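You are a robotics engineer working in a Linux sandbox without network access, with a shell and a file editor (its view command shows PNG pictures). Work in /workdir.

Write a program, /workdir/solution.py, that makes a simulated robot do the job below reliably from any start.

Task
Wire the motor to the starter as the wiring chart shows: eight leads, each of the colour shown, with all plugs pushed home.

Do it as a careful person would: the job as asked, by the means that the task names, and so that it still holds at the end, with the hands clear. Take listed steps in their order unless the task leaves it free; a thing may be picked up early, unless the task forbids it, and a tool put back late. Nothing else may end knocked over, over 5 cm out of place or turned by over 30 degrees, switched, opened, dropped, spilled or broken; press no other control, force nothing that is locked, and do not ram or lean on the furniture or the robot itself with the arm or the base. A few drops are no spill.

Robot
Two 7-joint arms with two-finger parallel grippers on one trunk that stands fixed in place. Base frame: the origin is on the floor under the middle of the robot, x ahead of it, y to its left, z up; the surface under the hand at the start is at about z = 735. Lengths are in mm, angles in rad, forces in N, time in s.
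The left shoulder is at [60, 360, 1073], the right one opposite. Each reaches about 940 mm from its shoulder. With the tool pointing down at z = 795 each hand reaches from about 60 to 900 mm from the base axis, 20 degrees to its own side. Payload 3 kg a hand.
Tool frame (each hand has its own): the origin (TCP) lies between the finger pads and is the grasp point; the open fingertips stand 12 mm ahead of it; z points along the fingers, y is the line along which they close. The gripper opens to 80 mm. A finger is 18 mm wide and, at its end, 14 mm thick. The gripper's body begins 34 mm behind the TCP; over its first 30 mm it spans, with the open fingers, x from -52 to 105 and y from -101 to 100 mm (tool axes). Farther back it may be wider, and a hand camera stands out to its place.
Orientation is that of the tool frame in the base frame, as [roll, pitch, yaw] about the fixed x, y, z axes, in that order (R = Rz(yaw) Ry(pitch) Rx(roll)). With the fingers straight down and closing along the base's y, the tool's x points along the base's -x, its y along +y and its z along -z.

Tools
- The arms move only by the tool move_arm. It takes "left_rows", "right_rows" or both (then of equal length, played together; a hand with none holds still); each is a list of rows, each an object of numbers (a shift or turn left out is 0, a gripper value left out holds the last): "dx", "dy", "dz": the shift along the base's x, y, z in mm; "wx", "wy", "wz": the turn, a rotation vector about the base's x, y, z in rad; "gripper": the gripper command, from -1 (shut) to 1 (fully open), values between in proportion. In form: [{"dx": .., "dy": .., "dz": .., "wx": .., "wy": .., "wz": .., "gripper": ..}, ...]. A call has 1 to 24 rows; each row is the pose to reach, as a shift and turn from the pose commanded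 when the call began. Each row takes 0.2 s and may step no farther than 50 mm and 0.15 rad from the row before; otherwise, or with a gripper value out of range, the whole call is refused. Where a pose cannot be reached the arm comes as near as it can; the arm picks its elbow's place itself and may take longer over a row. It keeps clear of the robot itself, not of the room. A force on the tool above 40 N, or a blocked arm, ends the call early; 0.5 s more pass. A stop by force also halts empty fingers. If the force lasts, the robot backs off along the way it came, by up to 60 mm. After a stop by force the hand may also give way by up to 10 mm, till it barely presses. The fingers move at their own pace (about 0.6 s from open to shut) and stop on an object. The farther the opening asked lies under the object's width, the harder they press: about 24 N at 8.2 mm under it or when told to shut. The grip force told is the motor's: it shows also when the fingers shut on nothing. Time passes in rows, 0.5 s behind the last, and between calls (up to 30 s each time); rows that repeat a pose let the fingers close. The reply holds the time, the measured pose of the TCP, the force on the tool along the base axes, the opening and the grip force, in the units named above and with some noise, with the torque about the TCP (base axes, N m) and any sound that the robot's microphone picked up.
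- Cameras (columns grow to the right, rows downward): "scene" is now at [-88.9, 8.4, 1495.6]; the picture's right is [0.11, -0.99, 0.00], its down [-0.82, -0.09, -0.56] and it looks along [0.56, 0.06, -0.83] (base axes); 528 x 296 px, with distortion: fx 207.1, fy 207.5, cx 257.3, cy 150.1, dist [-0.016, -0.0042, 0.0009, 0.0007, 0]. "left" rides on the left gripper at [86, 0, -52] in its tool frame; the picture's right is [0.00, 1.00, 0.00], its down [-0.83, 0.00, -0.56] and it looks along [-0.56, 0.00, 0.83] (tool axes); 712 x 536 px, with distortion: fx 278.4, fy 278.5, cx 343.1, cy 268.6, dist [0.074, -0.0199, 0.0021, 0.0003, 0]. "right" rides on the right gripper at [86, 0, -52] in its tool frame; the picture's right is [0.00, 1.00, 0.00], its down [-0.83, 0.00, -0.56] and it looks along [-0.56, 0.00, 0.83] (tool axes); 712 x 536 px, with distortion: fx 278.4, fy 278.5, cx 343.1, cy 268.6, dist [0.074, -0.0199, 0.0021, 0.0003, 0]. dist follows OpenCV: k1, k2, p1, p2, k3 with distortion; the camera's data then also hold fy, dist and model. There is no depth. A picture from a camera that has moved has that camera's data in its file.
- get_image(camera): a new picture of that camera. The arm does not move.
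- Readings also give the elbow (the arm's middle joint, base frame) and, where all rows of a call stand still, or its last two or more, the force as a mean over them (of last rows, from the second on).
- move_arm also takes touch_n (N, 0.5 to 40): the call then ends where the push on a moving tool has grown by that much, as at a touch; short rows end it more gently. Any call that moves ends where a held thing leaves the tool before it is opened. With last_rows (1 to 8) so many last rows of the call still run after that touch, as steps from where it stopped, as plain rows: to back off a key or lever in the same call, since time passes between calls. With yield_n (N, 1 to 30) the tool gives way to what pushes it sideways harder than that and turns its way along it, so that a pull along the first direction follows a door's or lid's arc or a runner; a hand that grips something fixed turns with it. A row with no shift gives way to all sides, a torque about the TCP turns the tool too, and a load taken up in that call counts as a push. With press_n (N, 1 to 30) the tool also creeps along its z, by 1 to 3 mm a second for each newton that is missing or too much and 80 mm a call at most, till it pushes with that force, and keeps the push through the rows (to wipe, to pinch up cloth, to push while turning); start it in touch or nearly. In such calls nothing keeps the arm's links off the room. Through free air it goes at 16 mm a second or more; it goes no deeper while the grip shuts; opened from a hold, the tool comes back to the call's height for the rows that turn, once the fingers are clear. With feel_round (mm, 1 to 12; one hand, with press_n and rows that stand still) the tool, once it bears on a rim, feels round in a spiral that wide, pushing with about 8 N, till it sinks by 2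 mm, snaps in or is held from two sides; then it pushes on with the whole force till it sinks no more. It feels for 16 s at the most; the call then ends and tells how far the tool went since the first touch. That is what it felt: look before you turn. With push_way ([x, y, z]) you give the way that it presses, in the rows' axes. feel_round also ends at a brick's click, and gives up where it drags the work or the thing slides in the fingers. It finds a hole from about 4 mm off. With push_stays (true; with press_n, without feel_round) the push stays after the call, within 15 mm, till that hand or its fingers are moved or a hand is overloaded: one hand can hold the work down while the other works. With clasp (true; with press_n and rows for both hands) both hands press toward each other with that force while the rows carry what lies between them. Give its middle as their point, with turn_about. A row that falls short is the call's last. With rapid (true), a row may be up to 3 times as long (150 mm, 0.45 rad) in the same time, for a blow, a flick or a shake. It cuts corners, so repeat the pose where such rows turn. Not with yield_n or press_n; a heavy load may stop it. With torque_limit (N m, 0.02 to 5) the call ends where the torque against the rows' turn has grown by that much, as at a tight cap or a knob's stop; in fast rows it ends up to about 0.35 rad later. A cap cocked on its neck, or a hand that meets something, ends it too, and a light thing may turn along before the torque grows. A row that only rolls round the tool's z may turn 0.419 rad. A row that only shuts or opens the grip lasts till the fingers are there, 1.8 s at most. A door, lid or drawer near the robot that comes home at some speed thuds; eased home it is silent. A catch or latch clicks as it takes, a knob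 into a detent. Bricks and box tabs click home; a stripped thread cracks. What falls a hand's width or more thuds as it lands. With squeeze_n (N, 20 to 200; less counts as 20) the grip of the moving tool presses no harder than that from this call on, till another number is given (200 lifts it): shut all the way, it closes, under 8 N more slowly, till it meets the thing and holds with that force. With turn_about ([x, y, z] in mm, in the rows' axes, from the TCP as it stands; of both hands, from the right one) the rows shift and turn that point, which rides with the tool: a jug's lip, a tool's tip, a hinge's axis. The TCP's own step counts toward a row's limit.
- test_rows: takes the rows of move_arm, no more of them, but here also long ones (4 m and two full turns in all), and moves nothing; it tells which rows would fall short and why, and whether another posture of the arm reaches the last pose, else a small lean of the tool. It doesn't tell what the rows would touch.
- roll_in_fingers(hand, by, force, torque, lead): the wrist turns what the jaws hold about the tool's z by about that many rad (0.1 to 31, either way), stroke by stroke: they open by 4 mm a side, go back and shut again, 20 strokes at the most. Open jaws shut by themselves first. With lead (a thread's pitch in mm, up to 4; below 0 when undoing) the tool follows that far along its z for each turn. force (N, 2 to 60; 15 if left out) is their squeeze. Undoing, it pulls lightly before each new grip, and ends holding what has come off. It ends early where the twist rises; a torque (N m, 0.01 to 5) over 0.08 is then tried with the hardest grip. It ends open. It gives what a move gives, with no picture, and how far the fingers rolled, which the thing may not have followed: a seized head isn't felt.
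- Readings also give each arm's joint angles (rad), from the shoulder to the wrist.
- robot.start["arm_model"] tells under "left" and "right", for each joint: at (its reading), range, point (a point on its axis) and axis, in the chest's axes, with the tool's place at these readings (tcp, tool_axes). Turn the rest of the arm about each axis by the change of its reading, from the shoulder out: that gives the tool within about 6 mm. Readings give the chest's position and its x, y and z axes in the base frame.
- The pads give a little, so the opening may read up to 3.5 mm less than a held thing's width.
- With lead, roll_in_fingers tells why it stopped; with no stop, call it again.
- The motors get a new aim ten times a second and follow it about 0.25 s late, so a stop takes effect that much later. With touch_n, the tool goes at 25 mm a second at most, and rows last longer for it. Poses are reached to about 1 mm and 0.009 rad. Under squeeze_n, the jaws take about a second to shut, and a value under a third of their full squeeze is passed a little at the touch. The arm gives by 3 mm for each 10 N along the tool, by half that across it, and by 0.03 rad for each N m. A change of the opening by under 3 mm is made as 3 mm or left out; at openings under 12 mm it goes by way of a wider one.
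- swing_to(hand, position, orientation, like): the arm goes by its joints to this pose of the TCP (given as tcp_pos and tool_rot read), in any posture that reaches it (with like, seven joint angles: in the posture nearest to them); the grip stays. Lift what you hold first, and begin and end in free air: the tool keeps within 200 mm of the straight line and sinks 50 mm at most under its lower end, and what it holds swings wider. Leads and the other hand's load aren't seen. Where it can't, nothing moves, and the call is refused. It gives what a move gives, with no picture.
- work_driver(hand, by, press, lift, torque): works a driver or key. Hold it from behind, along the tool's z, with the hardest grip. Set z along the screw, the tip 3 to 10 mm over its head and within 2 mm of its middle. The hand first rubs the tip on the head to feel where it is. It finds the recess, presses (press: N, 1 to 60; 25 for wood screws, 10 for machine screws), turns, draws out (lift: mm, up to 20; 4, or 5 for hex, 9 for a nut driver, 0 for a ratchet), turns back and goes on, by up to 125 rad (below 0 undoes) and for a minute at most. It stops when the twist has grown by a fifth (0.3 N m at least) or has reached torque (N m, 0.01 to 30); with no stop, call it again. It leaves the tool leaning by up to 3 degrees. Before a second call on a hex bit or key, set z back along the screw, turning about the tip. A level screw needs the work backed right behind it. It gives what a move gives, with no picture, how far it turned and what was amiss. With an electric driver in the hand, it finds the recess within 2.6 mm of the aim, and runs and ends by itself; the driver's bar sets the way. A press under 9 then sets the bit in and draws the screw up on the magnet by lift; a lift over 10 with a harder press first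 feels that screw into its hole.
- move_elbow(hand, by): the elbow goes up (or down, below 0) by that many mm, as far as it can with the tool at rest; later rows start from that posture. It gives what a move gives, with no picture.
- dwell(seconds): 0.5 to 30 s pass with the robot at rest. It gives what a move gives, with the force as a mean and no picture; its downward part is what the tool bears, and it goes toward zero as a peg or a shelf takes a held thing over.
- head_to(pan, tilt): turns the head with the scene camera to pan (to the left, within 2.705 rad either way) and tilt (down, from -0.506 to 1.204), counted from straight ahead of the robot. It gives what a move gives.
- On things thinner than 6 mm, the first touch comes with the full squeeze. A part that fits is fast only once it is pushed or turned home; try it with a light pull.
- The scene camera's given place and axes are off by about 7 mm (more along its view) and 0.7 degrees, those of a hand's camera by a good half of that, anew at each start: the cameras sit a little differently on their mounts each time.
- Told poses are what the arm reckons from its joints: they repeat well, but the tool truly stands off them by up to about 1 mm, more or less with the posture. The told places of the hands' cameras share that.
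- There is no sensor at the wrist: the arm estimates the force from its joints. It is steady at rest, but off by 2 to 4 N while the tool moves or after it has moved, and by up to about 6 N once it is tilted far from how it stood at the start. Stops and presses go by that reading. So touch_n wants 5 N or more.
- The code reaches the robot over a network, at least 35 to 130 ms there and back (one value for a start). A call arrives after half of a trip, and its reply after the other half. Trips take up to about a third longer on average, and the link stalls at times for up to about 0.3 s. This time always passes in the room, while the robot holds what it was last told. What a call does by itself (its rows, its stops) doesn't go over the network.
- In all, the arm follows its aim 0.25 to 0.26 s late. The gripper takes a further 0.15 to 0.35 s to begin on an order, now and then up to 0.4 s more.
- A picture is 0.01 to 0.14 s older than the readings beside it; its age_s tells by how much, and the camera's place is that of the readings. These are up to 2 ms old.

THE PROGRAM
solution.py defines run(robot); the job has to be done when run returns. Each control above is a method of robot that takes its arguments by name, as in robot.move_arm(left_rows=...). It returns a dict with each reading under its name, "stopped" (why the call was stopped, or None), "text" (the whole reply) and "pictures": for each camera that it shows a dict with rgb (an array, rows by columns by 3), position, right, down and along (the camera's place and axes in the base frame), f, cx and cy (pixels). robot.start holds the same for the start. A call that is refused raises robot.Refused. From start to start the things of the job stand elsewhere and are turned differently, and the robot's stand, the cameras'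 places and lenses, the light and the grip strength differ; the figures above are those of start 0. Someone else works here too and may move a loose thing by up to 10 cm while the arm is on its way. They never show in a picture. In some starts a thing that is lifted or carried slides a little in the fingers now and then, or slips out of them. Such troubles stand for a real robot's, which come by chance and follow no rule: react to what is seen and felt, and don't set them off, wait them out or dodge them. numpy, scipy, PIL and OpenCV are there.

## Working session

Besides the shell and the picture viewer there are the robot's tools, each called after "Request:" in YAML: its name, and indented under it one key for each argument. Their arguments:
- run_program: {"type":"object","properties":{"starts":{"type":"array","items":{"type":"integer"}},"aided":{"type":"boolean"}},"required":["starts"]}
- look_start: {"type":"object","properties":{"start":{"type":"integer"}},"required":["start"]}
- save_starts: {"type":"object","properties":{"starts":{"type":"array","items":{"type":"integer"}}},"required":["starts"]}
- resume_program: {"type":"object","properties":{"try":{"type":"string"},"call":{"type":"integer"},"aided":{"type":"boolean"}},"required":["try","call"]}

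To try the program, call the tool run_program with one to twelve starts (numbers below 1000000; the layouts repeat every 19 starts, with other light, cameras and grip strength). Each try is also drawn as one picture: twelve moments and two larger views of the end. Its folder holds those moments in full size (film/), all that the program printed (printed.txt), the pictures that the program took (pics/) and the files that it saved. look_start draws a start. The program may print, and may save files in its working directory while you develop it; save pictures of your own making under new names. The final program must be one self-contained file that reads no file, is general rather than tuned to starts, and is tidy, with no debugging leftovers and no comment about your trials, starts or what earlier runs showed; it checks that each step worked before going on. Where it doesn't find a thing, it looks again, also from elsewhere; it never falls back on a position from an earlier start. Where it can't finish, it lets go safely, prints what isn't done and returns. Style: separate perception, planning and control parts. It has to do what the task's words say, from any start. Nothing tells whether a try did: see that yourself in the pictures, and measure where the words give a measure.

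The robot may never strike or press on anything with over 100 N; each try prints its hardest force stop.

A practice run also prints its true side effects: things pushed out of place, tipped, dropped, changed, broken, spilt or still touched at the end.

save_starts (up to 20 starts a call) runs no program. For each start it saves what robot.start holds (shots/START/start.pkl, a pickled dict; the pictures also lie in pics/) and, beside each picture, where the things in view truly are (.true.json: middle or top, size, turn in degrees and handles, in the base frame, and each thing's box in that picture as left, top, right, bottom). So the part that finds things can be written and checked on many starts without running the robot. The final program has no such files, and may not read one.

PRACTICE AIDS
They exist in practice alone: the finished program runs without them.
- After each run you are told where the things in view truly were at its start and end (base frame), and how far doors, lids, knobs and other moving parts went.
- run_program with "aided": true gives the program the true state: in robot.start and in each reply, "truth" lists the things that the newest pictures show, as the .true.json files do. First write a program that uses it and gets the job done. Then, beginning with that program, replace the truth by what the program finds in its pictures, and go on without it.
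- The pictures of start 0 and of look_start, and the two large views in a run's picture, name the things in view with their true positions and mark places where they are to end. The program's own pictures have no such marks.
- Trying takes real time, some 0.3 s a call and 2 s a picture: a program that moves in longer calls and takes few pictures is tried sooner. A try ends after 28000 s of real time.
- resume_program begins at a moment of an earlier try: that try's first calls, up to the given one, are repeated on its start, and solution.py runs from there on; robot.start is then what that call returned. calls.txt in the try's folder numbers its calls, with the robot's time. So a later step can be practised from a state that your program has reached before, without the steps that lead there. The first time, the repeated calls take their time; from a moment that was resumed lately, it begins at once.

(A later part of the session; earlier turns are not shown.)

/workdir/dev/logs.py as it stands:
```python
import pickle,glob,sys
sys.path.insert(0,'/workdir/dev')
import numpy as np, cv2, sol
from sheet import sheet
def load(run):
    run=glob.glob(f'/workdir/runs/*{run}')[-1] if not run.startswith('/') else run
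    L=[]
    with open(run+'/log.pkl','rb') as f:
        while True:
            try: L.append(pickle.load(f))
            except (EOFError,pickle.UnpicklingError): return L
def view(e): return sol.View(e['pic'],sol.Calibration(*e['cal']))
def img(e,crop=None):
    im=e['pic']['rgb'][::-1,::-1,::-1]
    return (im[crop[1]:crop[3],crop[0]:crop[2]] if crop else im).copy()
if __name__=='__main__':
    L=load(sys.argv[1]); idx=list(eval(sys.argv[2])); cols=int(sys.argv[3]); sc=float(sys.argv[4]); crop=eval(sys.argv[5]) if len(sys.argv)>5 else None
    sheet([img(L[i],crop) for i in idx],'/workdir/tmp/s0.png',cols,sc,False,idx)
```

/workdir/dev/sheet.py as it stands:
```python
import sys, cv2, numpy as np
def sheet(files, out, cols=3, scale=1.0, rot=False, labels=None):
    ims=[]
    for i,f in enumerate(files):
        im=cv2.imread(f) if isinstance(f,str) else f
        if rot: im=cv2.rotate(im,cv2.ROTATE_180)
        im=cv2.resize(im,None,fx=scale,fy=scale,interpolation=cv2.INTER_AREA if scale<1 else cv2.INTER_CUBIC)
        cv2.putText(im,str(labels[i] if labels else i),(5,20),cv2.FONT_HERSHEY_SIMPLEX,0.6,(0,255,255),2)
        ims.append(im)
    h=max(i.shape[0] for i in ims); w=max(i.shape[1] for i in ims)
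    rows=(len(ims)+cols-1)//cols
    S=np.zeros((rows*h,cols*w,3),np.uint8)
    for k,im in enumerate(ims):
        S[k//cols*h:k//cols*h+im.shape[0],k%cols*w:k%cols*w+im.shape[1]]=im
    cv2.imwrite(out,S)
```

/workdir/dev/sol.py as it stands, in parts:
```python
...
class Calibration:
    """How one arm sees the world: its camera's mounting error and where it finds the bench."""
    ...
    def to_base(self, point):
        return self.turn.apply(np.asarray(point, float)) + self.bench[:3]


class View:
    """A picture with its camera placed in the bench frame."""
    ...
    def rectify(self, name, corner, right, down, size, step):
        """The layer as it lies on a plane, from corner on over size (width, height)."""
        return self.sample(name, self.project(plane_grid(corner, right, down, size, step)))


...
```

View /workdir/tmp/s0.png

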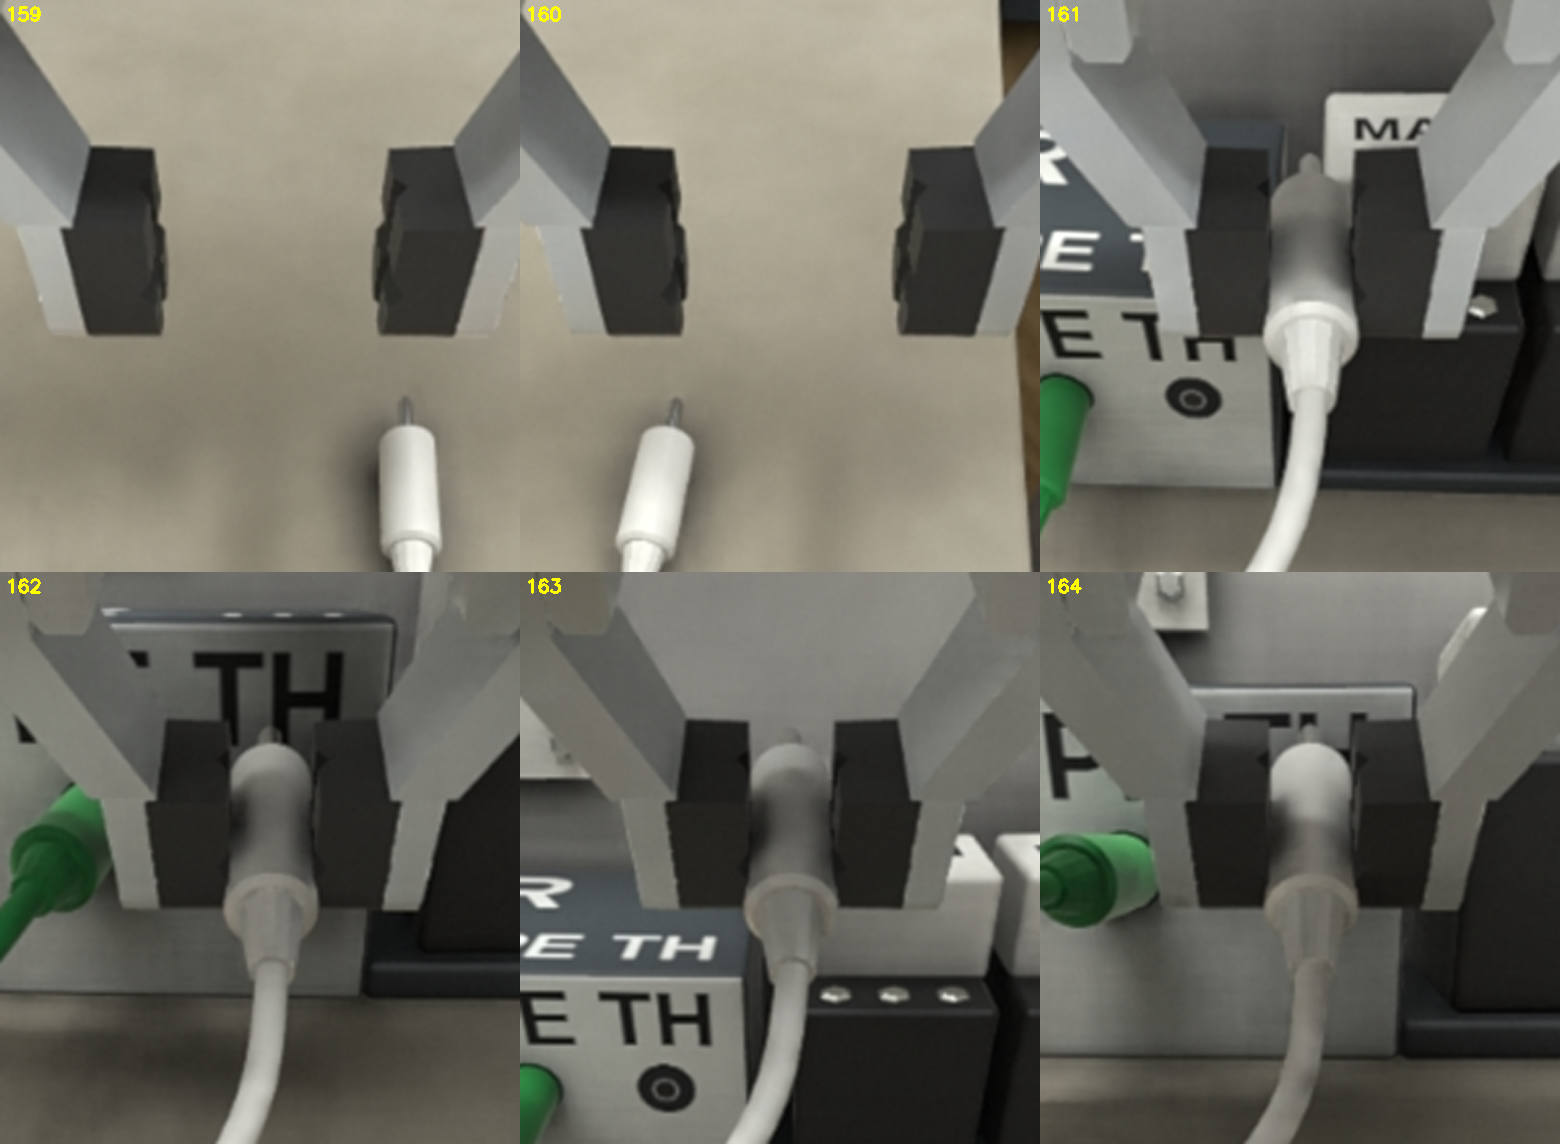

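```bash
cd /workdir && for r in 012_start0 012_start12 013_start0 013_start1 013_start3 013_start7 013_start12; do echo == $r; grep -E "^(PIC|held)" runs/$r/dev.txt | grep -B1 "^held" | grep -v "^--" | paste - - | sed -E 's/ (left|right) t [0-9.]+\theld//; s/(firm|slid) [a-z]+ //g; s/  +/ /g' | cut -c1-140; done | awk '{print}' | head -120
```

```text
== 012_start0
PIC 45 blue [ 3.5 0. -7.2] y0 p2.9 s0.65 | [ 2.9 0.2 -7. ] y-0 p3.4 s0.61 | [ 0.8 0.3 -5.6] y0 p2.0 s0.63
PIC 47 blue [ 2.9 0.2 -7. ] y-0 p3.4 s0.61 | [ 2.2 0.3 -7.1] y-0 p3.5 s0.61 | [ 0.5 0.2 -5.9] y-0 p2.2 s0.62
PIC 49 blue [ 2.2 0.3 -7.1] y-0 p3.5 s0.61 | [ 2. 0.6 -6.9] y-0 p3.6 s0.61 | [ 0.2 0.7 -5.8] y0 p1.3 s0.63
PIC 57 blue [ 3.2 0. -7.9] y0 p2.8 s0.66 | [ 2.4 0.4 -7.8] y0 p3.9 s0.69 | [ 1.2 0.4 -7. ] y0 p3.6 s0.70
PIC 59 blue [ 2.4 0.4 -7.8] y0 p3.9 s0.69 | [ 2.2 0.4 -7.6] y0 p4.3 s0.69 | [ 0.1 0.4 -6. ] y1 p2.1 s0.71
PIC 61 blue [ 2.2 0.4 -7.6] y0 p4.3 s0.69 | [ 2. 0.6 -7.5] y0 p4.3 s0.69 | [ 0.7 0.5 -6.6] y0 p3.0 s0.70
PIC 69 blue [ 3.3 0. -7.3] y0 p-4.4 s0.68 | [ 2.5 0.2 -7.3] y0 p-5.2 s0.55 | [-0. 0.3 -2.3] y0 p6.5 s0.64
PIC 71 blue [ 2.5 0.2 -7.3] y0 p-5.2 s0.55 | [ 2.3 0.3 -7.2] y0 p-6.1 s0.57 | [ 0.4 0.4 -3. ] y1 p4.9 s0.63
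PIC 73 blue [ 2.3 0.3 -7.2] y0 p-6.1 s0.57 | [ 1.8 0.6 -7. ] y1 p-6.8 s0.55 | [-1. 0.6 -2.9] y1 p-1.6 s0.65
PIC 81 blue [ 2.9 0. -7.1] y0 p-3.8 s0.68 | [ 2.3 0.5 -7.2] y0 p-5.1 s0.67 | [-0.4 0.5 -5.1] y1 p-7.8 s0.70
PIC 83 blue [ 2.3 0.5 -7.2] y0 p-5.1 s0.67 | [ 2.2 0.3 -7. ] y-0 p-4.9 s0.68 | [ 1.1 0.2 -6.3] y-0 p-5.6 s0.69
PIC 85 blue [ 2.2 0.3 -7. ] y-0 p-4.9 s0.68 | [ 2. 0.3 -6.7] y-0 p-4.8 s0.67 | [ 0.1 0.4 -5.4] y0 p-6.4 s0.68
PIC 93 blue [ 3.4 0. -7.8] y0 p-5.6 s0.68 | [ 2.6 0.4 -7.9] y0 p-7.1 s0.66 | [-0. 0.4 -6. ] y0 p-9.4 s0.69
PIC 95 blue [ 2.6 0.4 -7.9] y0 p-7.1 s0.66 | [ 2.4 0.6 -7.5] y0 p-7.7 s0.66 | [-0.4 0.6 -5.6] y0 p-10.0 s0.69
PIC 97 blue [ 2.4 0.6 -7.5] y0 p-7.7 s0.66 | [ 2.1 0.3 -7.2] y0 p-7.6 s0.65 | [-1. 0.2 -5. ] y-0 p-10.1 s0.68
PIC 105 blue [ 3.4 0. -7.2] y0 p-5.2 s0.68 | [ 2.8 0.3 -7.2] y-0 p-6.3 s0.65 | [-0.5 0.3 -4.9] y0 p-9.2 s0.68
PIC 107 blue [ 2.8 0.3 -7.2] y-0 p-6.3 s0.65 | [ 2.1 0.4 -7.2] y-0 p-6.9 s0.65 | [-0.3 0.4 -5.5] y-0 p-9.1 s0.67
PIC 109 blue [ 2.1 0.4 -7.2] y-0 p-6.9 s0.65 | [ 1.3 0.3 -7.4] y-0 p-7.5 s0.67 | [-0.2 0.3 -6.3] y-0 p-8.9 s0.68
PIC 123 red [ 2.6 0. -8.2] y0 p-1.1 s0.68 | [ 2.3 0.5 -8.6] y0 p-1.8 s0.73 | [ 2.8 0.5 -8.9] y0 p-1.8 s0.73
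PIC 125 red [ 2.3 0.5 -8.6] y0 p-1.8 s0.73 | [ 2.3 0.5 -8.7] y0 p-1.7 s0.73 | [ 3.2 0.6 -9.2] y0 p-0.8 s0.73
PIC 127 red [ 2.3 0.5 -8.7] y0 p-1.7 s0.73 | [ 2.5 0.6 -8.7] y0 p-1.5 s0.72 | [ 3.3 0.6 -9.2] y0 p-0.7 s0.72
PIC 135 red [ 2.6 0. -6.8] y0 p1.7 s0.68 | [ 1.6 0.3 -6.6] y0 p2.9 s0.72 | [-0.8 0.3 -5.1] y0 p2.1 s0.74
PIC 137 red [ 1.6 0.3 -6.6] y0 p2.9 s0.72 | [ 0.8 0.8 -6.4] y-0 p3.4 s0.73 | [-0.5 0.7 -5.5] y-0 p2.5 s0.74
PIC 139 red [ 0.8 0.8 -6.4] y-0 p3.4 s0.73 | [ 0.3 0.8 -6.4] y-0 p3.9 s0.74 | [-0.5 0.8 -5.8] y-0 p3.3 s0.74
PIC 147 red [ 3.2 0. -7.2] y0 p-4.1 s0.69 | [ 2.1 0.9 -7. ] y-0 p-3.8 s0.69 | [-0.7 0.8 -5. ] y0 p-5.9 s0.72
PIC 149 red [ 2.1 0.9 -7. ] y-0 p-3.8 s0.69 | [ 1.5 0.6 -6.7] y-0 p-4.1 s0.71 | [-0.9 0.5 -5. ] y0 p-6.5 s0.73
PIC 151 red [ 1.5 0.6 -6.7] y-0 p-4.1 s0.71 | [ 1.5 0.8 -6.2] y-0 p-3.7 s0.72 | [-1. 0.7 -4.4] y0 p-6.3 s0.74
PIC 159 red [ 3.1 0. -7.6] y0 p-6.5 s0.68 | [ 2.8 0.5 -7.3] y0 p-7.0 s0.61 | [-1.1 0.5 -4.5] y1 p-10.4 s0.66
PIC 161 red [ 2.8 0.5 -7.3] y0 p-7.0 s0.61 | [ 2.6 0.4 -6.9] y1 p-7.4 s0.64 | [-0. 0.4 -5. ] y1 p-9.6 s0.66
PIC 163 red [ 2.6 0.4 -6.9] y1 p-7.4 s0.64 | [ 1.9 0.8 -6.9] y1 p-7.7 s0.65 | [ 0.6 0.8 -6. ] y1 p-8.6 s0.66
PIC 171 red [ 3.1 0. -6.5] y0 p-5.2 s0.68 | [ 2.6 0.8 -6.4] y1 p-6.2 s0.62 | [-0.5 0.7 -4.2] y1 p-9.2 s0.66
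PIC 173 red [ 2.6 0.8 -6.4] y1 p-6.2 s0.62 | [ 2.3 0.6 -6. ] y1 p-6.6 s0.64 | [ 0. 0.6 -4.5] y2 p-8.2 s0.66
PIC 175 red [ 2.3 0.6 -6. ] y1 p-6.6 s0.64 | [ 1.8 0.9 -5.8] y1 p-6.9 s0.63 | [-0.6 0.9 -4.2] y2 p-9.2 s0.65
PIC 189 blue [ 3.3 0. -7.2] y0 p-7.6 s0.71 | [ 2.2 0.7 -7.3] y0 p-8.8 s0.66 | [-0.8 0.8 -5.2] y1 p-11.4 s0.69
PIC 191 blue [ 2.2 0.7 -7.3] y0 p-8.8 s0.66 | [ 1.7 0.2 -7. ] y0 p-9.2 s0.67 | [-0.9 0.3 -5.1] y0 p-11.3 s0.69
PIC 193 blue [ 1.7 0.2 -7. ] y0 p-9.2 s0.67 | [ 1.2 0.5 -6.8] y0 p-9.2 s0.67 | [-1.3 0.6 -4.9] y0 p-11.1 s0.70
PIC 201 blue [ 2.8 0. -7.8] y0 p-7.9 s0.69 | [ 2.5 0.5 -7.7] y-0 p-9.7 s0.66 | [ 0.1 0.5 -6.1] y-0 p-11.6 s0.68
PIC 203 blue [ 2.5 0.5 -7.7] y-0 p-9.7 s0.66 | [ 2.3 0.6 -7.1] y0 p-8.5 s0.67 | [-0.1 0.5 -5.3] y0 p-9.7 s0.69
PIC 210 blue [ 3.4 0. -7.3] y0 p-3.5 s0.68 | [ 2.6 0.4 -7.4] y0 p-4.7 s0.55 | [-0.1 0.6 -2. ] y1 p7.8 s0.64
PIC 212 blue [ 2.6 0.4 -7.4] y0 p-4.7 s0.55 | [ 2.1 0.4 -7.1] y0 p-4.8 s0.57 | [-0.5 0.4 -2.3] y0 p2.6 s0.64
PIC 214 blue [ 2.1 0.4 -7.1] y0 p-4.8 s0.57 | [ 2.1 0.5 -6.7] y0 p-4.9 s0.58 | [-0.5 0.6 -2.2] y1 p1.5 s0.64
PIC 222 blue [ 3.3 0. -8. ] y0 p2.4 s0.65 | [ 1.9 0.8 -8.4] y-0 p2.8 s0.65 | [ 0.5 0.6 -7.5] y-1 p2.5 s0.66
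PIC 224 blue [ 1.9 0.8 -8.4] y-0 p2.8 s0.65 | [ 2. 0.5 -8. ] y-0 p3.3 s0.65 | [ 1. 0.4 -7.2] y-0 p2.8 s0.65
PIC 226 blue [ 2. 0.5 -8. ] y-0 p3.3 s0.65 | [ 1.6 0.5 -7.9] y-1 p3.6 s0.65 | [ 0.5 0.5 -7.1] y-1 p2.8 s0.65
PIC 234 blue [ 3.2 0. -7.9] y0 p2.7 s0.65 | [ 2.5 0.1 -8. ] y-0 p2.9 s0.63 | [ 1.3 0. -7.1] y-0 p2.2 s0.64
PIC 236 blue [ 2.5 0.1 -8. ] y-0 p2.9 s0.63 | [ 2. 0.4 -7.9] y-0 p2.9 s0.63 | [ 0.1 0.4 -6.5] y-0 p-0.1 s0.64
PIC 238 blue [ 2. 0.4 -7.9] y-0 p2.9 s0.63 | [ 2.1 0.5 -7.6] y-0 p3.2 s0.65 | [ 0.2 0.5 -6.2] y0 p1.3 s0.66
PIC 246 blue [ 2.9 0. -7.9] y0 p2.6 s0.66 | [ 1.7 0.1 -8.3] y-0 p2.6 s0.65 | [ 0.9 0.1 -7.8] y-0 p2.2 s0.65
PIC 248 blue [ 1.7 0.1 -8.3] y-0 p2.6 s0.65 | [ 1.5 0.5 -8.2] y-0 p2.6 s0.65 | [ 0.2 0.5 -7.3] y0 p1.5 s0.65
PIC 250 blue [ 1.5 0.5 -8.2] y-0 p2.6 s0.65 | [ 1.2 0.5 -8.2] y0 p2.5 s0.65 | [ 0.4 0.5 -7.6] y0 p1.5 s0.66
PIC 258 blue [ 2.9 0. -8. ] y0 p2.3 s0.66 | [ 1.9 0.5 -8.2] y-0 p2.4 s0.64 | [ 0.3 0.5 -7. ] y-0 p0.7 s0.65
PIC 260 blue [ 1.9 0.5 -8.2] y-0 p2.4 s0.64 | [ 1.9 0.4 -8.1] y-0 p2.4 s0.65 | [ 1. 0.4 -7.6] y0 p1.3 s0.65
PIC 262 blue [ 1.9 0.4 -8.1] y-0 p2.4 s0.65 | [ 1.6 0.5 -8.1] y-0 p2.2 s0.64 | [ 0.2 0.6 -7.1] y0 p0.7 s0.65
PIC 270 blue [ 3.2 0. -7.6] y0 p2.7 s0.66 | [ 2.4 0.3 -7.8] y-0 p3.0 s0.63 | [ 0.8 0.4 -6.8] y0 p2.2 s0.64
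PIC 272 blue [ 2.4 0.3 -7.8] y-0 p3.0 s0.63 | [ 2.2 0.7 -7.7] y-0 p3.0 s0.64 | [ 0.2 0.7 -6.1] y0 p-0.0 s0.65
PIC 274 blue [ 2.2 0.7 -7.7] y-0 p3.0 s0.64 | [ 2. 0.3 -7.7] y-0 p2.8 s0.64 | [ 0.6 0.4 -6.6] y-0 p0.6 s0.65
PIC 282 blue [ 2.9 0. -7.9] y0 p2.2 s0.65 | [ 1.6 0.5 -8.3] y0 p2.5 s0.64 | [ 0.3 0.3 -7.4] y-1 p1.2 s0.64
PIC 284 blue [ 1.6 0.5 -8.3] y0 p2.5 s0.64 | [ 1.6 0.2 -8.1] y-0 p2.3 s0.65 | [ 0.3 0.2 -7.2] y-0 p1.0 s0.66
PIC 286 blue [ 1.6 0.2 -8.1] y-0 p2.3 s0.65 | [ 1.5 0.8 -8. ] y-0 p2.6 s0.65 | [ 0.7 0.7 -7.4] y-0 p2.0 s0.65
PIC 294 blue [ 3.1 0. -7.2] y0 p2.6 s0.65 | [ 2.6 0.6 -7.1] y0 p2.7 s0.63 | [ 0.1 0.7 -5.3] y0 p0.6 s0.66
PIC 296 blue [ 2.6 0.6 -7.1] y0 p2.7 s0.63 | [ 2.3 0.6 -6.8] y0 p2.8 s0.64 | [-0.1 0.6 -5. ] y0 p0.5 s0.66
PIC 298 blue [ 2.3 0.6 -6.8] y0 p2.8 s0.64 | [ 1.9 0.5 -6.7] y0 p2.6 s0.64 | [-0.3 0.4 -5.3] y0 p0.1 s0.66
PIC 306 blue [ 2.9 0. -7.5] y0 p1.0 s0.65 | [ 1.3 0.4 -7.9] y-0 p1.9 s0.64 | [-0.3 0.5 -7.1] y0 p1.5 s0.66
PIC 308 blue [ 1.3 0.4 -7.9] y-0 p1.9 s0.64 | [ 1. 0.5 -7.7] y-0 p2.3 s0.64 | [-0.3 0.4 -6.6] y-0 p2.5 s0.65
PIC 310 blue [ 1. 0.5 -7.7] y-0 p2.3 s0.64 | [ 0.6 0.6 -7.7] y-0 p2.4 s0.66 | [-0.3 0.5 -7.1] y-0 p1.8 s0.67
PIC 318 blue [ 3. 0. -7.8] y0 p2.8 s0.65 | [ 2.1 0.4 -7.9] y-0 p3.2 s0.63 | [ 0.1 0.6 -6.5] y1 p2.1 s0.65
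PIC 320 blue [ 2.1 0.4 -7.9] y-0 p3.2 s0.63 | [ 1.3 0.4 -8.2] y-0 p3.1 s0.65 | [-0.3 0.5 -7.1] y0 p1.7 s0.65
PIC 322 blue [ 1.3 0.4 -8.2] y-0 p3.1 s0.65 | [ 1.6 0.4 -7.8] y0 p3.1 s0.65 | [ 0.2 0.4 -6.7] y0 p1.6 s0.66
PIC 330 blue [ 3.1 0. -8.2] y0 p1.3 s0.63 | [ 1.7 0.3 -8.4] y0 p2.3 s0.65 | [-0.2 0.4 -7.2] y0 p1.6 s0.66
PIC 332 blue [ 1.7 0.3 -8.4] y0 p2.3 s0.65 | [ 1.3 0.4 -8.2] y-0 p2.9 s0.66 | [-0.4 0.5 -7.1] y0 p1.9 s0.67
PIC 334 blue [ 1.3 0.4 -8.2] y-0 p2.9 s0.66 | [ 1.4 0.4 -7.9] y-0 p3.1 s0.66 | [ 0. 0.3 -6.9] y-0 p2.3 s0.67
== 012_start12
PIC 33 white [ 3.3 0. -8. ] y0 p-0.3 s0.92 | [ 2. 0.1 -8.8] y0 p1.9 s0.71 | [ -1.2 -0.3 -11.8] y-1 p-18.5 s0.87
PIC 35 white [ -1.2 -0.3 -11.8] y-1 p-18.5 s0.87 | [ -0.8 -0.6 -11.8] y-2 p-19.1 s0.72 | [ -3.2 -0.4 -11. ] y-2 p-27.0 s0.78
PIC 37 white [ -0.8 -0.6 -11.8] y-2 p-19.1 s0.72 | [ -0.4 -0.1 -11.5] y-2 p-19.5 s0.75 | [ -2.6 0.1 -11.3] y-2 p-25.8 s0.77
PIC 45 white [ 3.2 0. -7.6] y0 p3.5 s0.94 | [ 2.7 -0.2 -8.3] y0 p4.1 s0.82 | [ 5.5 -0.4 -10.4] y1 p8.3 s0.87
PIC 47 white [ 2.7 -0.2 -8.3] y0 p4.1 s0.82 | [ 3.2 -0.6 -8.7] y0 p4.6 s0.83 | [ 5.6 -0.8 -10.6] y1 p8.5 s0.87
PIC 49 white [ 3.2 -0.6 -8.7] y0 p4.6 s0.83 | [ 3.8 -0.2 -8.8] y0 p5.4 s0.83 | [ 6.2 -0.4 -10.6] y1 p9.5 s0.87
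PIC 57 white [ 3.1 0. -7.3] y0 p-0.9 s0.88 | [ 3.9 -0.3 -7.1] y0 p0.4 s0.65 | [ 7.4 -0.3 -8.2] y-0 p-1.2 s0.81
PIC 64 white [ 3. 0. -7.4] y0 p1.5 s0.92 | [ 2.9 -0.1 -7.9] y0 p1.8 s0.80 | [ 5.7 -0.4 -10.1] y0 p5.3 s0.84
PIC 66 white [ 2.9 -0.1 -7.9] y0 p1.8 s0.80 | [ 3.4 -0.3 -8.3] y0 p2.2 s0.78 | [ 5.6 -0.4 -10.2] y1 p4.9 s0.82
PIC 68 white [ 3.4 -0.3 -8.3] y0 p2.2 s0.78 | [ 3.6 -0.3 -8.6] y1 p2.9 s0.80 | [ 5.2 -0.4 -10.2] y1 p4.6 s0.83
PIC 76 white [ 2.7 0. -7.2] y0 p2.5 s0.95 | [ 2.7 -0.1 -7.9] y0 p3.5 s0.76 | [ 2.4 -0.4 -11.1] y-0 p-6.2 s0.85
PIC 78 white [ 2.7 -0.1 -7.9] y0 p3.5 s0.76 | [ 2.8 -0. -8.1] y0 p4.6 s0.76 | [ 5.1 -0.3 -10.3] y0 p8.4 s0.81
PIC 80 white [ 2.8 -0. -8.1] y0 p4.6 s0.76 | [ 3.1 0.1 -8.5] y0 p4.9 s0.79 | [ 5.6 -0.1 -10.3] y0 p8.7 s0.82
PIC 88 white [ 2.8 0. -8.4] y0 p-0.0 s0.93 | [ 2.3 -0.3 -8.8] y0 p2.4 s0.70 | [ -0.6 -0.3 -12.1] y-0 p-18.4 s0.86
PIC 90 white [ -0.6 -0.3 -12.1] y-0 p-18.4 s0.86 | [ -0.3 -0.4 -11.9] y-1 p-19.4 s0.76 | [ -3.1 -0.3 -10.9] y-2 p-25.3 s0.78
PIC 92 white [ -0.3 -0.4 -11.9] y-1 p-19.4 s0.76 | [ -0.5 -0.4 -11.9] y-2 p-18.5 s0.68 | [ -0.9 -0.4 -11.1] y-2 p-20.6 s0.70
PIC 100 white [ 1.8 0. -7.2] y0 p3.2 s0.95 | [ 2.4 0.2 -7.7] y0 p3.9 s0.76 | [ 5.7 -0.1 -10.8] y0 p8.4 s0.83
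PIC 102 white [ 2.4 0.2 -7.7] y0 p3.9 s0.76 | [ 2.2 0.4 -8.2] y0 p4.6 s0.74 | [ 6.4 -0. -12. ] y1 p9.8 s0.85
PIC 104 white [ 6.4 -0. -12. ] y1 p9.8 s0.85 | [ 6.5 -0.3 -11.9] y1 p10.4 s0.81 | [ 6.4 -0.3 -12.8] y1 p17.7 s0.83
PIC 105 white [ 6.5 -0.3 -11.9] y1 p10.4 s0.81 | [ 7.2 -0.2 -11.6] y1 p11.0 s0.67 | [ 7.4 -0.2 -11.7] y1 p12.0 s0.67
PIC 113 white [ 2.7 0. -7.3] y0 p1.5 s0.93 | [ 2.9 0.3 -8. ] y0 p2.1 s0.75 | [ 1.9 -0. -12.7] y-1 p-15.8 s0.87
PIC 115 white [ 1.9 -0. -12.7] y-1 p-15.8 s0.87 | [ 2. -0.3 -13.1] y-1 p-17.0 s0.77 | [ 2.4 -0.3 -13.4] y-1 p-18.4 s0.78
PIC 117 white [ 2. -0.3 -13.1] y-1 p-17.0 s0.77 | [ 2.4 -0.2 -13. ] y-1 p-17.4 s0.76 | [ 1.3 -0.2 -12.6] y-2 p-20.6 s0.77
PIC 125 white [ 2.9 0. -6.8] y0 p4.1 s0.95 | [ 2.4 -0.1 -7.4] y0 p5.1 s0.76 | [ 5.9 -0.5 -10.3] y0 p10.8 s0.85
PIC 127 white [ 2.4 -0.1 -7.4] y0 p5.1 s0.76 | [ 2.4 0.1 -7.9] y0 p5.5 s0.78 | [ 6.4 -0.4 -11.4] y1 p12.3 s0.86
PIC 129 white [ 2.4 0.1 -7.9] y0 p5.5 s0.78 | [ 2.8 0.1 -8.3] y0 p5.7 s0.79 | [ 6.7 -0.3 -11.6] y1 p12.1 s0.86
PIC 137 white [ 3.4 0. -7.9] y0 p-0.3 s0.92 | [ 3.1 -0.3 -8. ] y0 p1.3 s0.69 | [ 0.7 -0.7 -11.6] y-1 p-18.0 s0.85
PIC 139 white [ 0.7 -0.7 -11.6] y-1 p-18.0 s0.85 | [ 0.6 -0.1 -11.8] y-1 p-17.8 s0.75 | [ -2.7 -0.3 -11.5] y-3 p-30.5 s0.81
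PIC 141 white [ 0.6 -0.1 -11.8] y-1 p-17.8 s0.75 | [ 0.6 -0.1 -11.8] y-2 p-18.3 s0.74 | [ -2.2 -0.3 -11.2] y-3 p-26.8 s0.81
PIC 149 white [ 3. 0. -7.9] y0 p-1.1 s0.92 | [ 1.5 -0. -8.3] y1 p0.6 s0.69 | [ -0.8 -0.3 -11.9] y-1 p-18.6 s0.84
PIC 151 white [ -0.8 -0.3 -11.9] y-1 p-18.6 s0.84 | [ -1. -0.2 -12.2] y-1 p-18.8 s0.67 | [ 1. -0.1 -12.2] y-1 p-17.5 s0.72
PIC 153 white [ -1. -0.2 -12.2] y-1 p-18.8 s0.67 | [ -0.9 -0.4 -12.5] y-1 p-19.2 s0.67 | [ -1.1 -0.2 -11.4] y-1 p-22.2 s0.72
PIC 161 white [ 2.9 0. -7.8] y0 p1.2 s0.92 | [ 3.1 -0.2 -8.1] y-0 p2.8 s0.78 | [ 2.4 -0.6 -12.6] y-1 p-13.5 s0.85
PIC 174 yellow [ 2.5 0. -7.3] y0 p1.1 s0.62 | [ 1.3 -0.4 -7.8] y-0 p1.2 s0.78 | [ 0.6 -0.4 -7.4] y-0 p0.8 s0.78
PIC 176 yellow [ 1.3 -0.4 -7.8] y-0 p1.2 s0.78 | [ 1. -0.3 -7.7] y-1 p1.8 s0.78 | [ 0.6 -0.3 -7.5] y-1 p1.7 s0.78
PIC 178 yellow [ 1. -0.3 -7.7] y-1 p1.8 s0.78 | [ 1.3 -0.7 -7.5] y-1 p1.9 s0.78 | [ 0.6 -0.7 -7. ] y-1 p1.2 s0.78
PIC 186 yellow [ 3.6 0. -7.6] y0 p-3.0 s0.62 | [ 2.8 -0.5 -7.8] y-0 p-4.3 s0.70 | [ 0.1 -0.4 -6.1] y0 p-6.9 s0.73
PIC 188 yellow [ 2.8 -0.5 -7.8] y-0 p-4.3 s0.70 | [ 2.8 -0.7 -7.5] y-0 p-4.6 s0.72 | [-0.4 -0.7 -5.4] y-0 p-7.1 s0.74
PIC 190 yellow [ 2.8 -0.7 -7.5] y-0 p-4.6 s0.72 | [ 2.4 -0.5 -7.5] y0 p-5.0 s0.72 | [ 0.3 -0.5 -6.1] y-0 p-6.4 s0.73
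PIC 204 yellow [ 3.2 0. -7.4] y0 p-5.5 s0.58 | [ 2.6 -0.7 -7.3] y0 p-7.4 s0.68 | [-0.6 -0.7 -5.1] y-0 p-10.1 s0.73
PIC 206 yellow [ 2.6 -0.7 -7.3] y0 p-7.4 s0.68 | [ 2.1 -0.7 -7.1] y-0 p-7.9 s0.70 | [-1.2 -0.7 -4.9] y-0 p-10.6 s0.73
PIC 208 yellow [ 2.1 -0.7 -7.1] y-0 p-7.9 s0.70 | [ 1.9 -0.4 -6.6] y-0 p-7.1 s0.70 | [-1.1 -0.3 -4.6] y-0 p-9.1 s0.72
PIC 222 yellow [ 2.7 0. -7.9] y0 p-7.2 s0.59 | [ 2.2 -0.2 -8. ] y-0 p-7.0 s0.74 | [ 0.7 -0.2 -7. ] y-0 p-8.0 s0.75
PIC 224 yellow [ 2.2 -0.2 -8. ] y-0 p-7.0 s0.74 | [ 1.3 -0.9 -8. ] y-0 p-5.9 s0.74 | [-0. -0.9 -7.2] y-1 p-6.0 s0.75
PIC 226 yellow [ 1.3 -0.9 -8. ] y-0 p-5.9 s0.74 | [ 0.5 -0.8 -8.6] y-0 p-7.2 s0.74 | [ 0.2 -0.8 -8.5] y-1 p-8.2 s0.75
PIC 252 yellow [ 2.4 0. -7.9] y0 p-6.9 s0.58 | [ 1.9 -0.3 -7.6] y-0 p-6.4 s0.73 | [-1. -0.3 -5.7] y-0 p-8.4 s0.75
PIC 254 yellow [ 1.9 -0.3 -7.6] y-0 p-6.4 s0.73 | [ 1.3 -0.6 -7.5] y-0 p-6.7 s0.74 | [-1.3 -0.6 -5.8] y-1 p-8.5 s0.76
```

```bash
cd /workdir && grep -E "^(STEP|MISHAP|PIC|close)" runs/013_start3/dev.txt | grep -B4 MISHAP | cut -c1-120
```

```text
PIC 25 right t 97.80
STEP -1 white [-142.5   55.5    6. ] y7 p0.0 s1.18 -> None [array([ -85., -449.,   40.])] cost 7.16
PIC 26 right t 104.10
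PIC 27 right t 105.10
MISHAP the white plug is no longer where it was
--
STEP -1 yellow [-52.5  15.    6. ] y0 p0.0 s1.14 -> None [array([ -85., -397.,   40.])] cost 7.04
PIC 32 right t 116.00
PIC 33 right t 116.90
close yellow [-54.8  19.4   3.7] y12 p-3.4 s0.48 crowd 0.02
MISHAP something is in the fingers' way
--
PIC 43 right t 170.70
STEP -1 yellow [-58.5  85.5   6. ] y0 p0.0 s1.16 -> None [array([ -85., -447.,   40.])] cost 5.79
PIC 44 right t 176.70
PIC 45 right t 177.70
MISHAP the yellow plug is no longer where it was
--
PIC 197 right t 902.60
STEP 1 white [-202.5  -37.5    6. ] y82 p0.0 s1.23 -> 7 [] cost 0.00
PIC 198 left t 907.90
PIC 199 left t 909.60
MISHAP the white plug is no longer where it was
--
PIC 203 right t 915.90
STEP 1 white [-202.5  -36.     6. ] y82 p0.0 s1.23 -> 7 [] cost 3.00
PIC 204 left t 921.10
PIC 205 left t 922.10
MISHAP the white plug is no longer where it was
```

```bash
cd /workdir && python3 dev/logs.py 013_start3 "[26,27,32,44,198,199]" 3 0.7; python3 - <<'E'
import sys; sys.path.insert(0,'/workdir/dev')
from logs import *
L=load('013_start3')
for i in [22,23,24,25,26,27,32,33,44,45,198,199]: print(i,L[i]['arm'],L[i]['pos'].round(),np.degrees(L[i]['axes']).round(), sol.Calibration(*L[i]['cal']).to_base(L[i]['pos']).round())
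E
```

```text
22 left [-246.  420.  245.] [-0.  0.  0.] [276. 460. 980.]
23 right [-227. -437.  231.] [ 0. -0.  0.] [ 296. -396.  966.]
24 left [-245.  382.  245.] [0. 0. 0.] [276. 421. 980.]
25 right [-226. -432.  231.] [ 0. -0.  0.] [ 296. -392.  967.]
26 right [-227. -431.  231.] [ 0. -0.  0.] [ 295. -390.  966.]
27 right [-226. -426.  229.] [ 0. -0. -0.] [ 296. -385.  964.]
32 right [-225. -422.  228.] [ 0. -0. -0.] [ 298. -381.  964.]
33 right [-225. -422.  228.] [ 0. -0. -0.] [ 298. -381.  964.]
44 right [-224. -416.  227.] [-0.  0. -0.] [ 299. -375.  963.]
45 right [-224. -416.  227.] [-0.  0. -0.] [ 299. -375.  963.]
198 left [-242.  364.  243.] [0. 0. 2.] [279. 403. 978.]
199 left [-237.  347.  237.] [-0.  1.  5.] [285. 387. 972.]
```

View /workdir/tmp/s0.png

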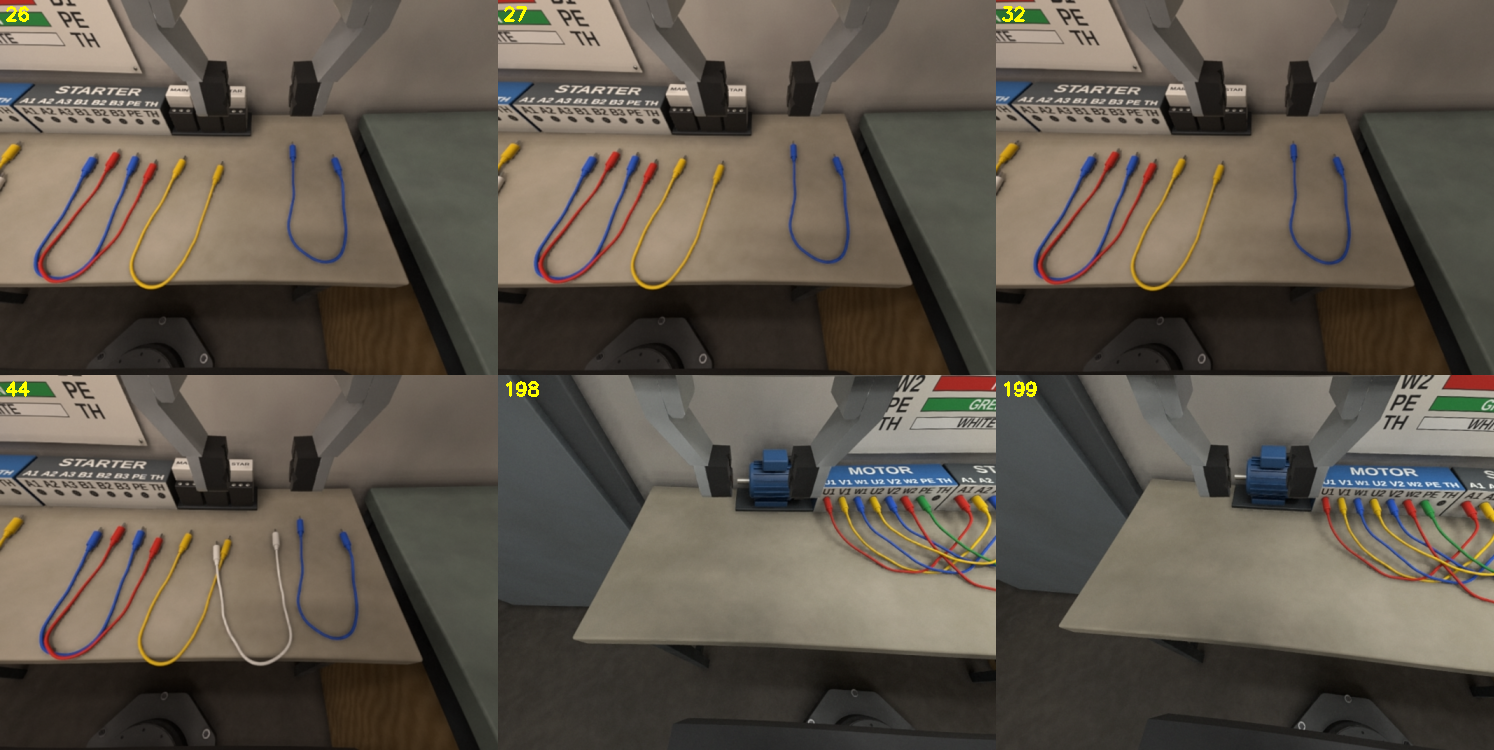

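```bash
cd /workdir && cat > tmp/c3.py <<'E'
import sys; sys.path.insert(0,'/workdir/dev')
from logs import *
ims=[]
for s in (0,7,12):
    L=load(f'013_start{s}')
    cal={e['arm']:e['cal'] for e in L[15:25]}
    for i,y in ((1,255),(2,255),(9,5)):
        v=sol.View(L[i]['pic'],sol.Calibration(*cal[L[i]['arm']]))
        im=v.rectify('rgb',np.array([2.,y,64]),-sol.Y,-sol.Z,(260,40),0.2)
        im=np.clip(im,0,255).astype(np.uint8)[...,::-1].copy()
        for z in (60,55,50,45,40): cv2.line(im,(0,int((64-z)*5)),(25,int((64-z)*5)),(0,0,255))
        if s==0 or i!=1: ims.append(im)
sheet(ims,'/workdir/tmp/s0.png',1,0.8,False)
E
python3 tmp/c3.py
```

```text
(no output)
```

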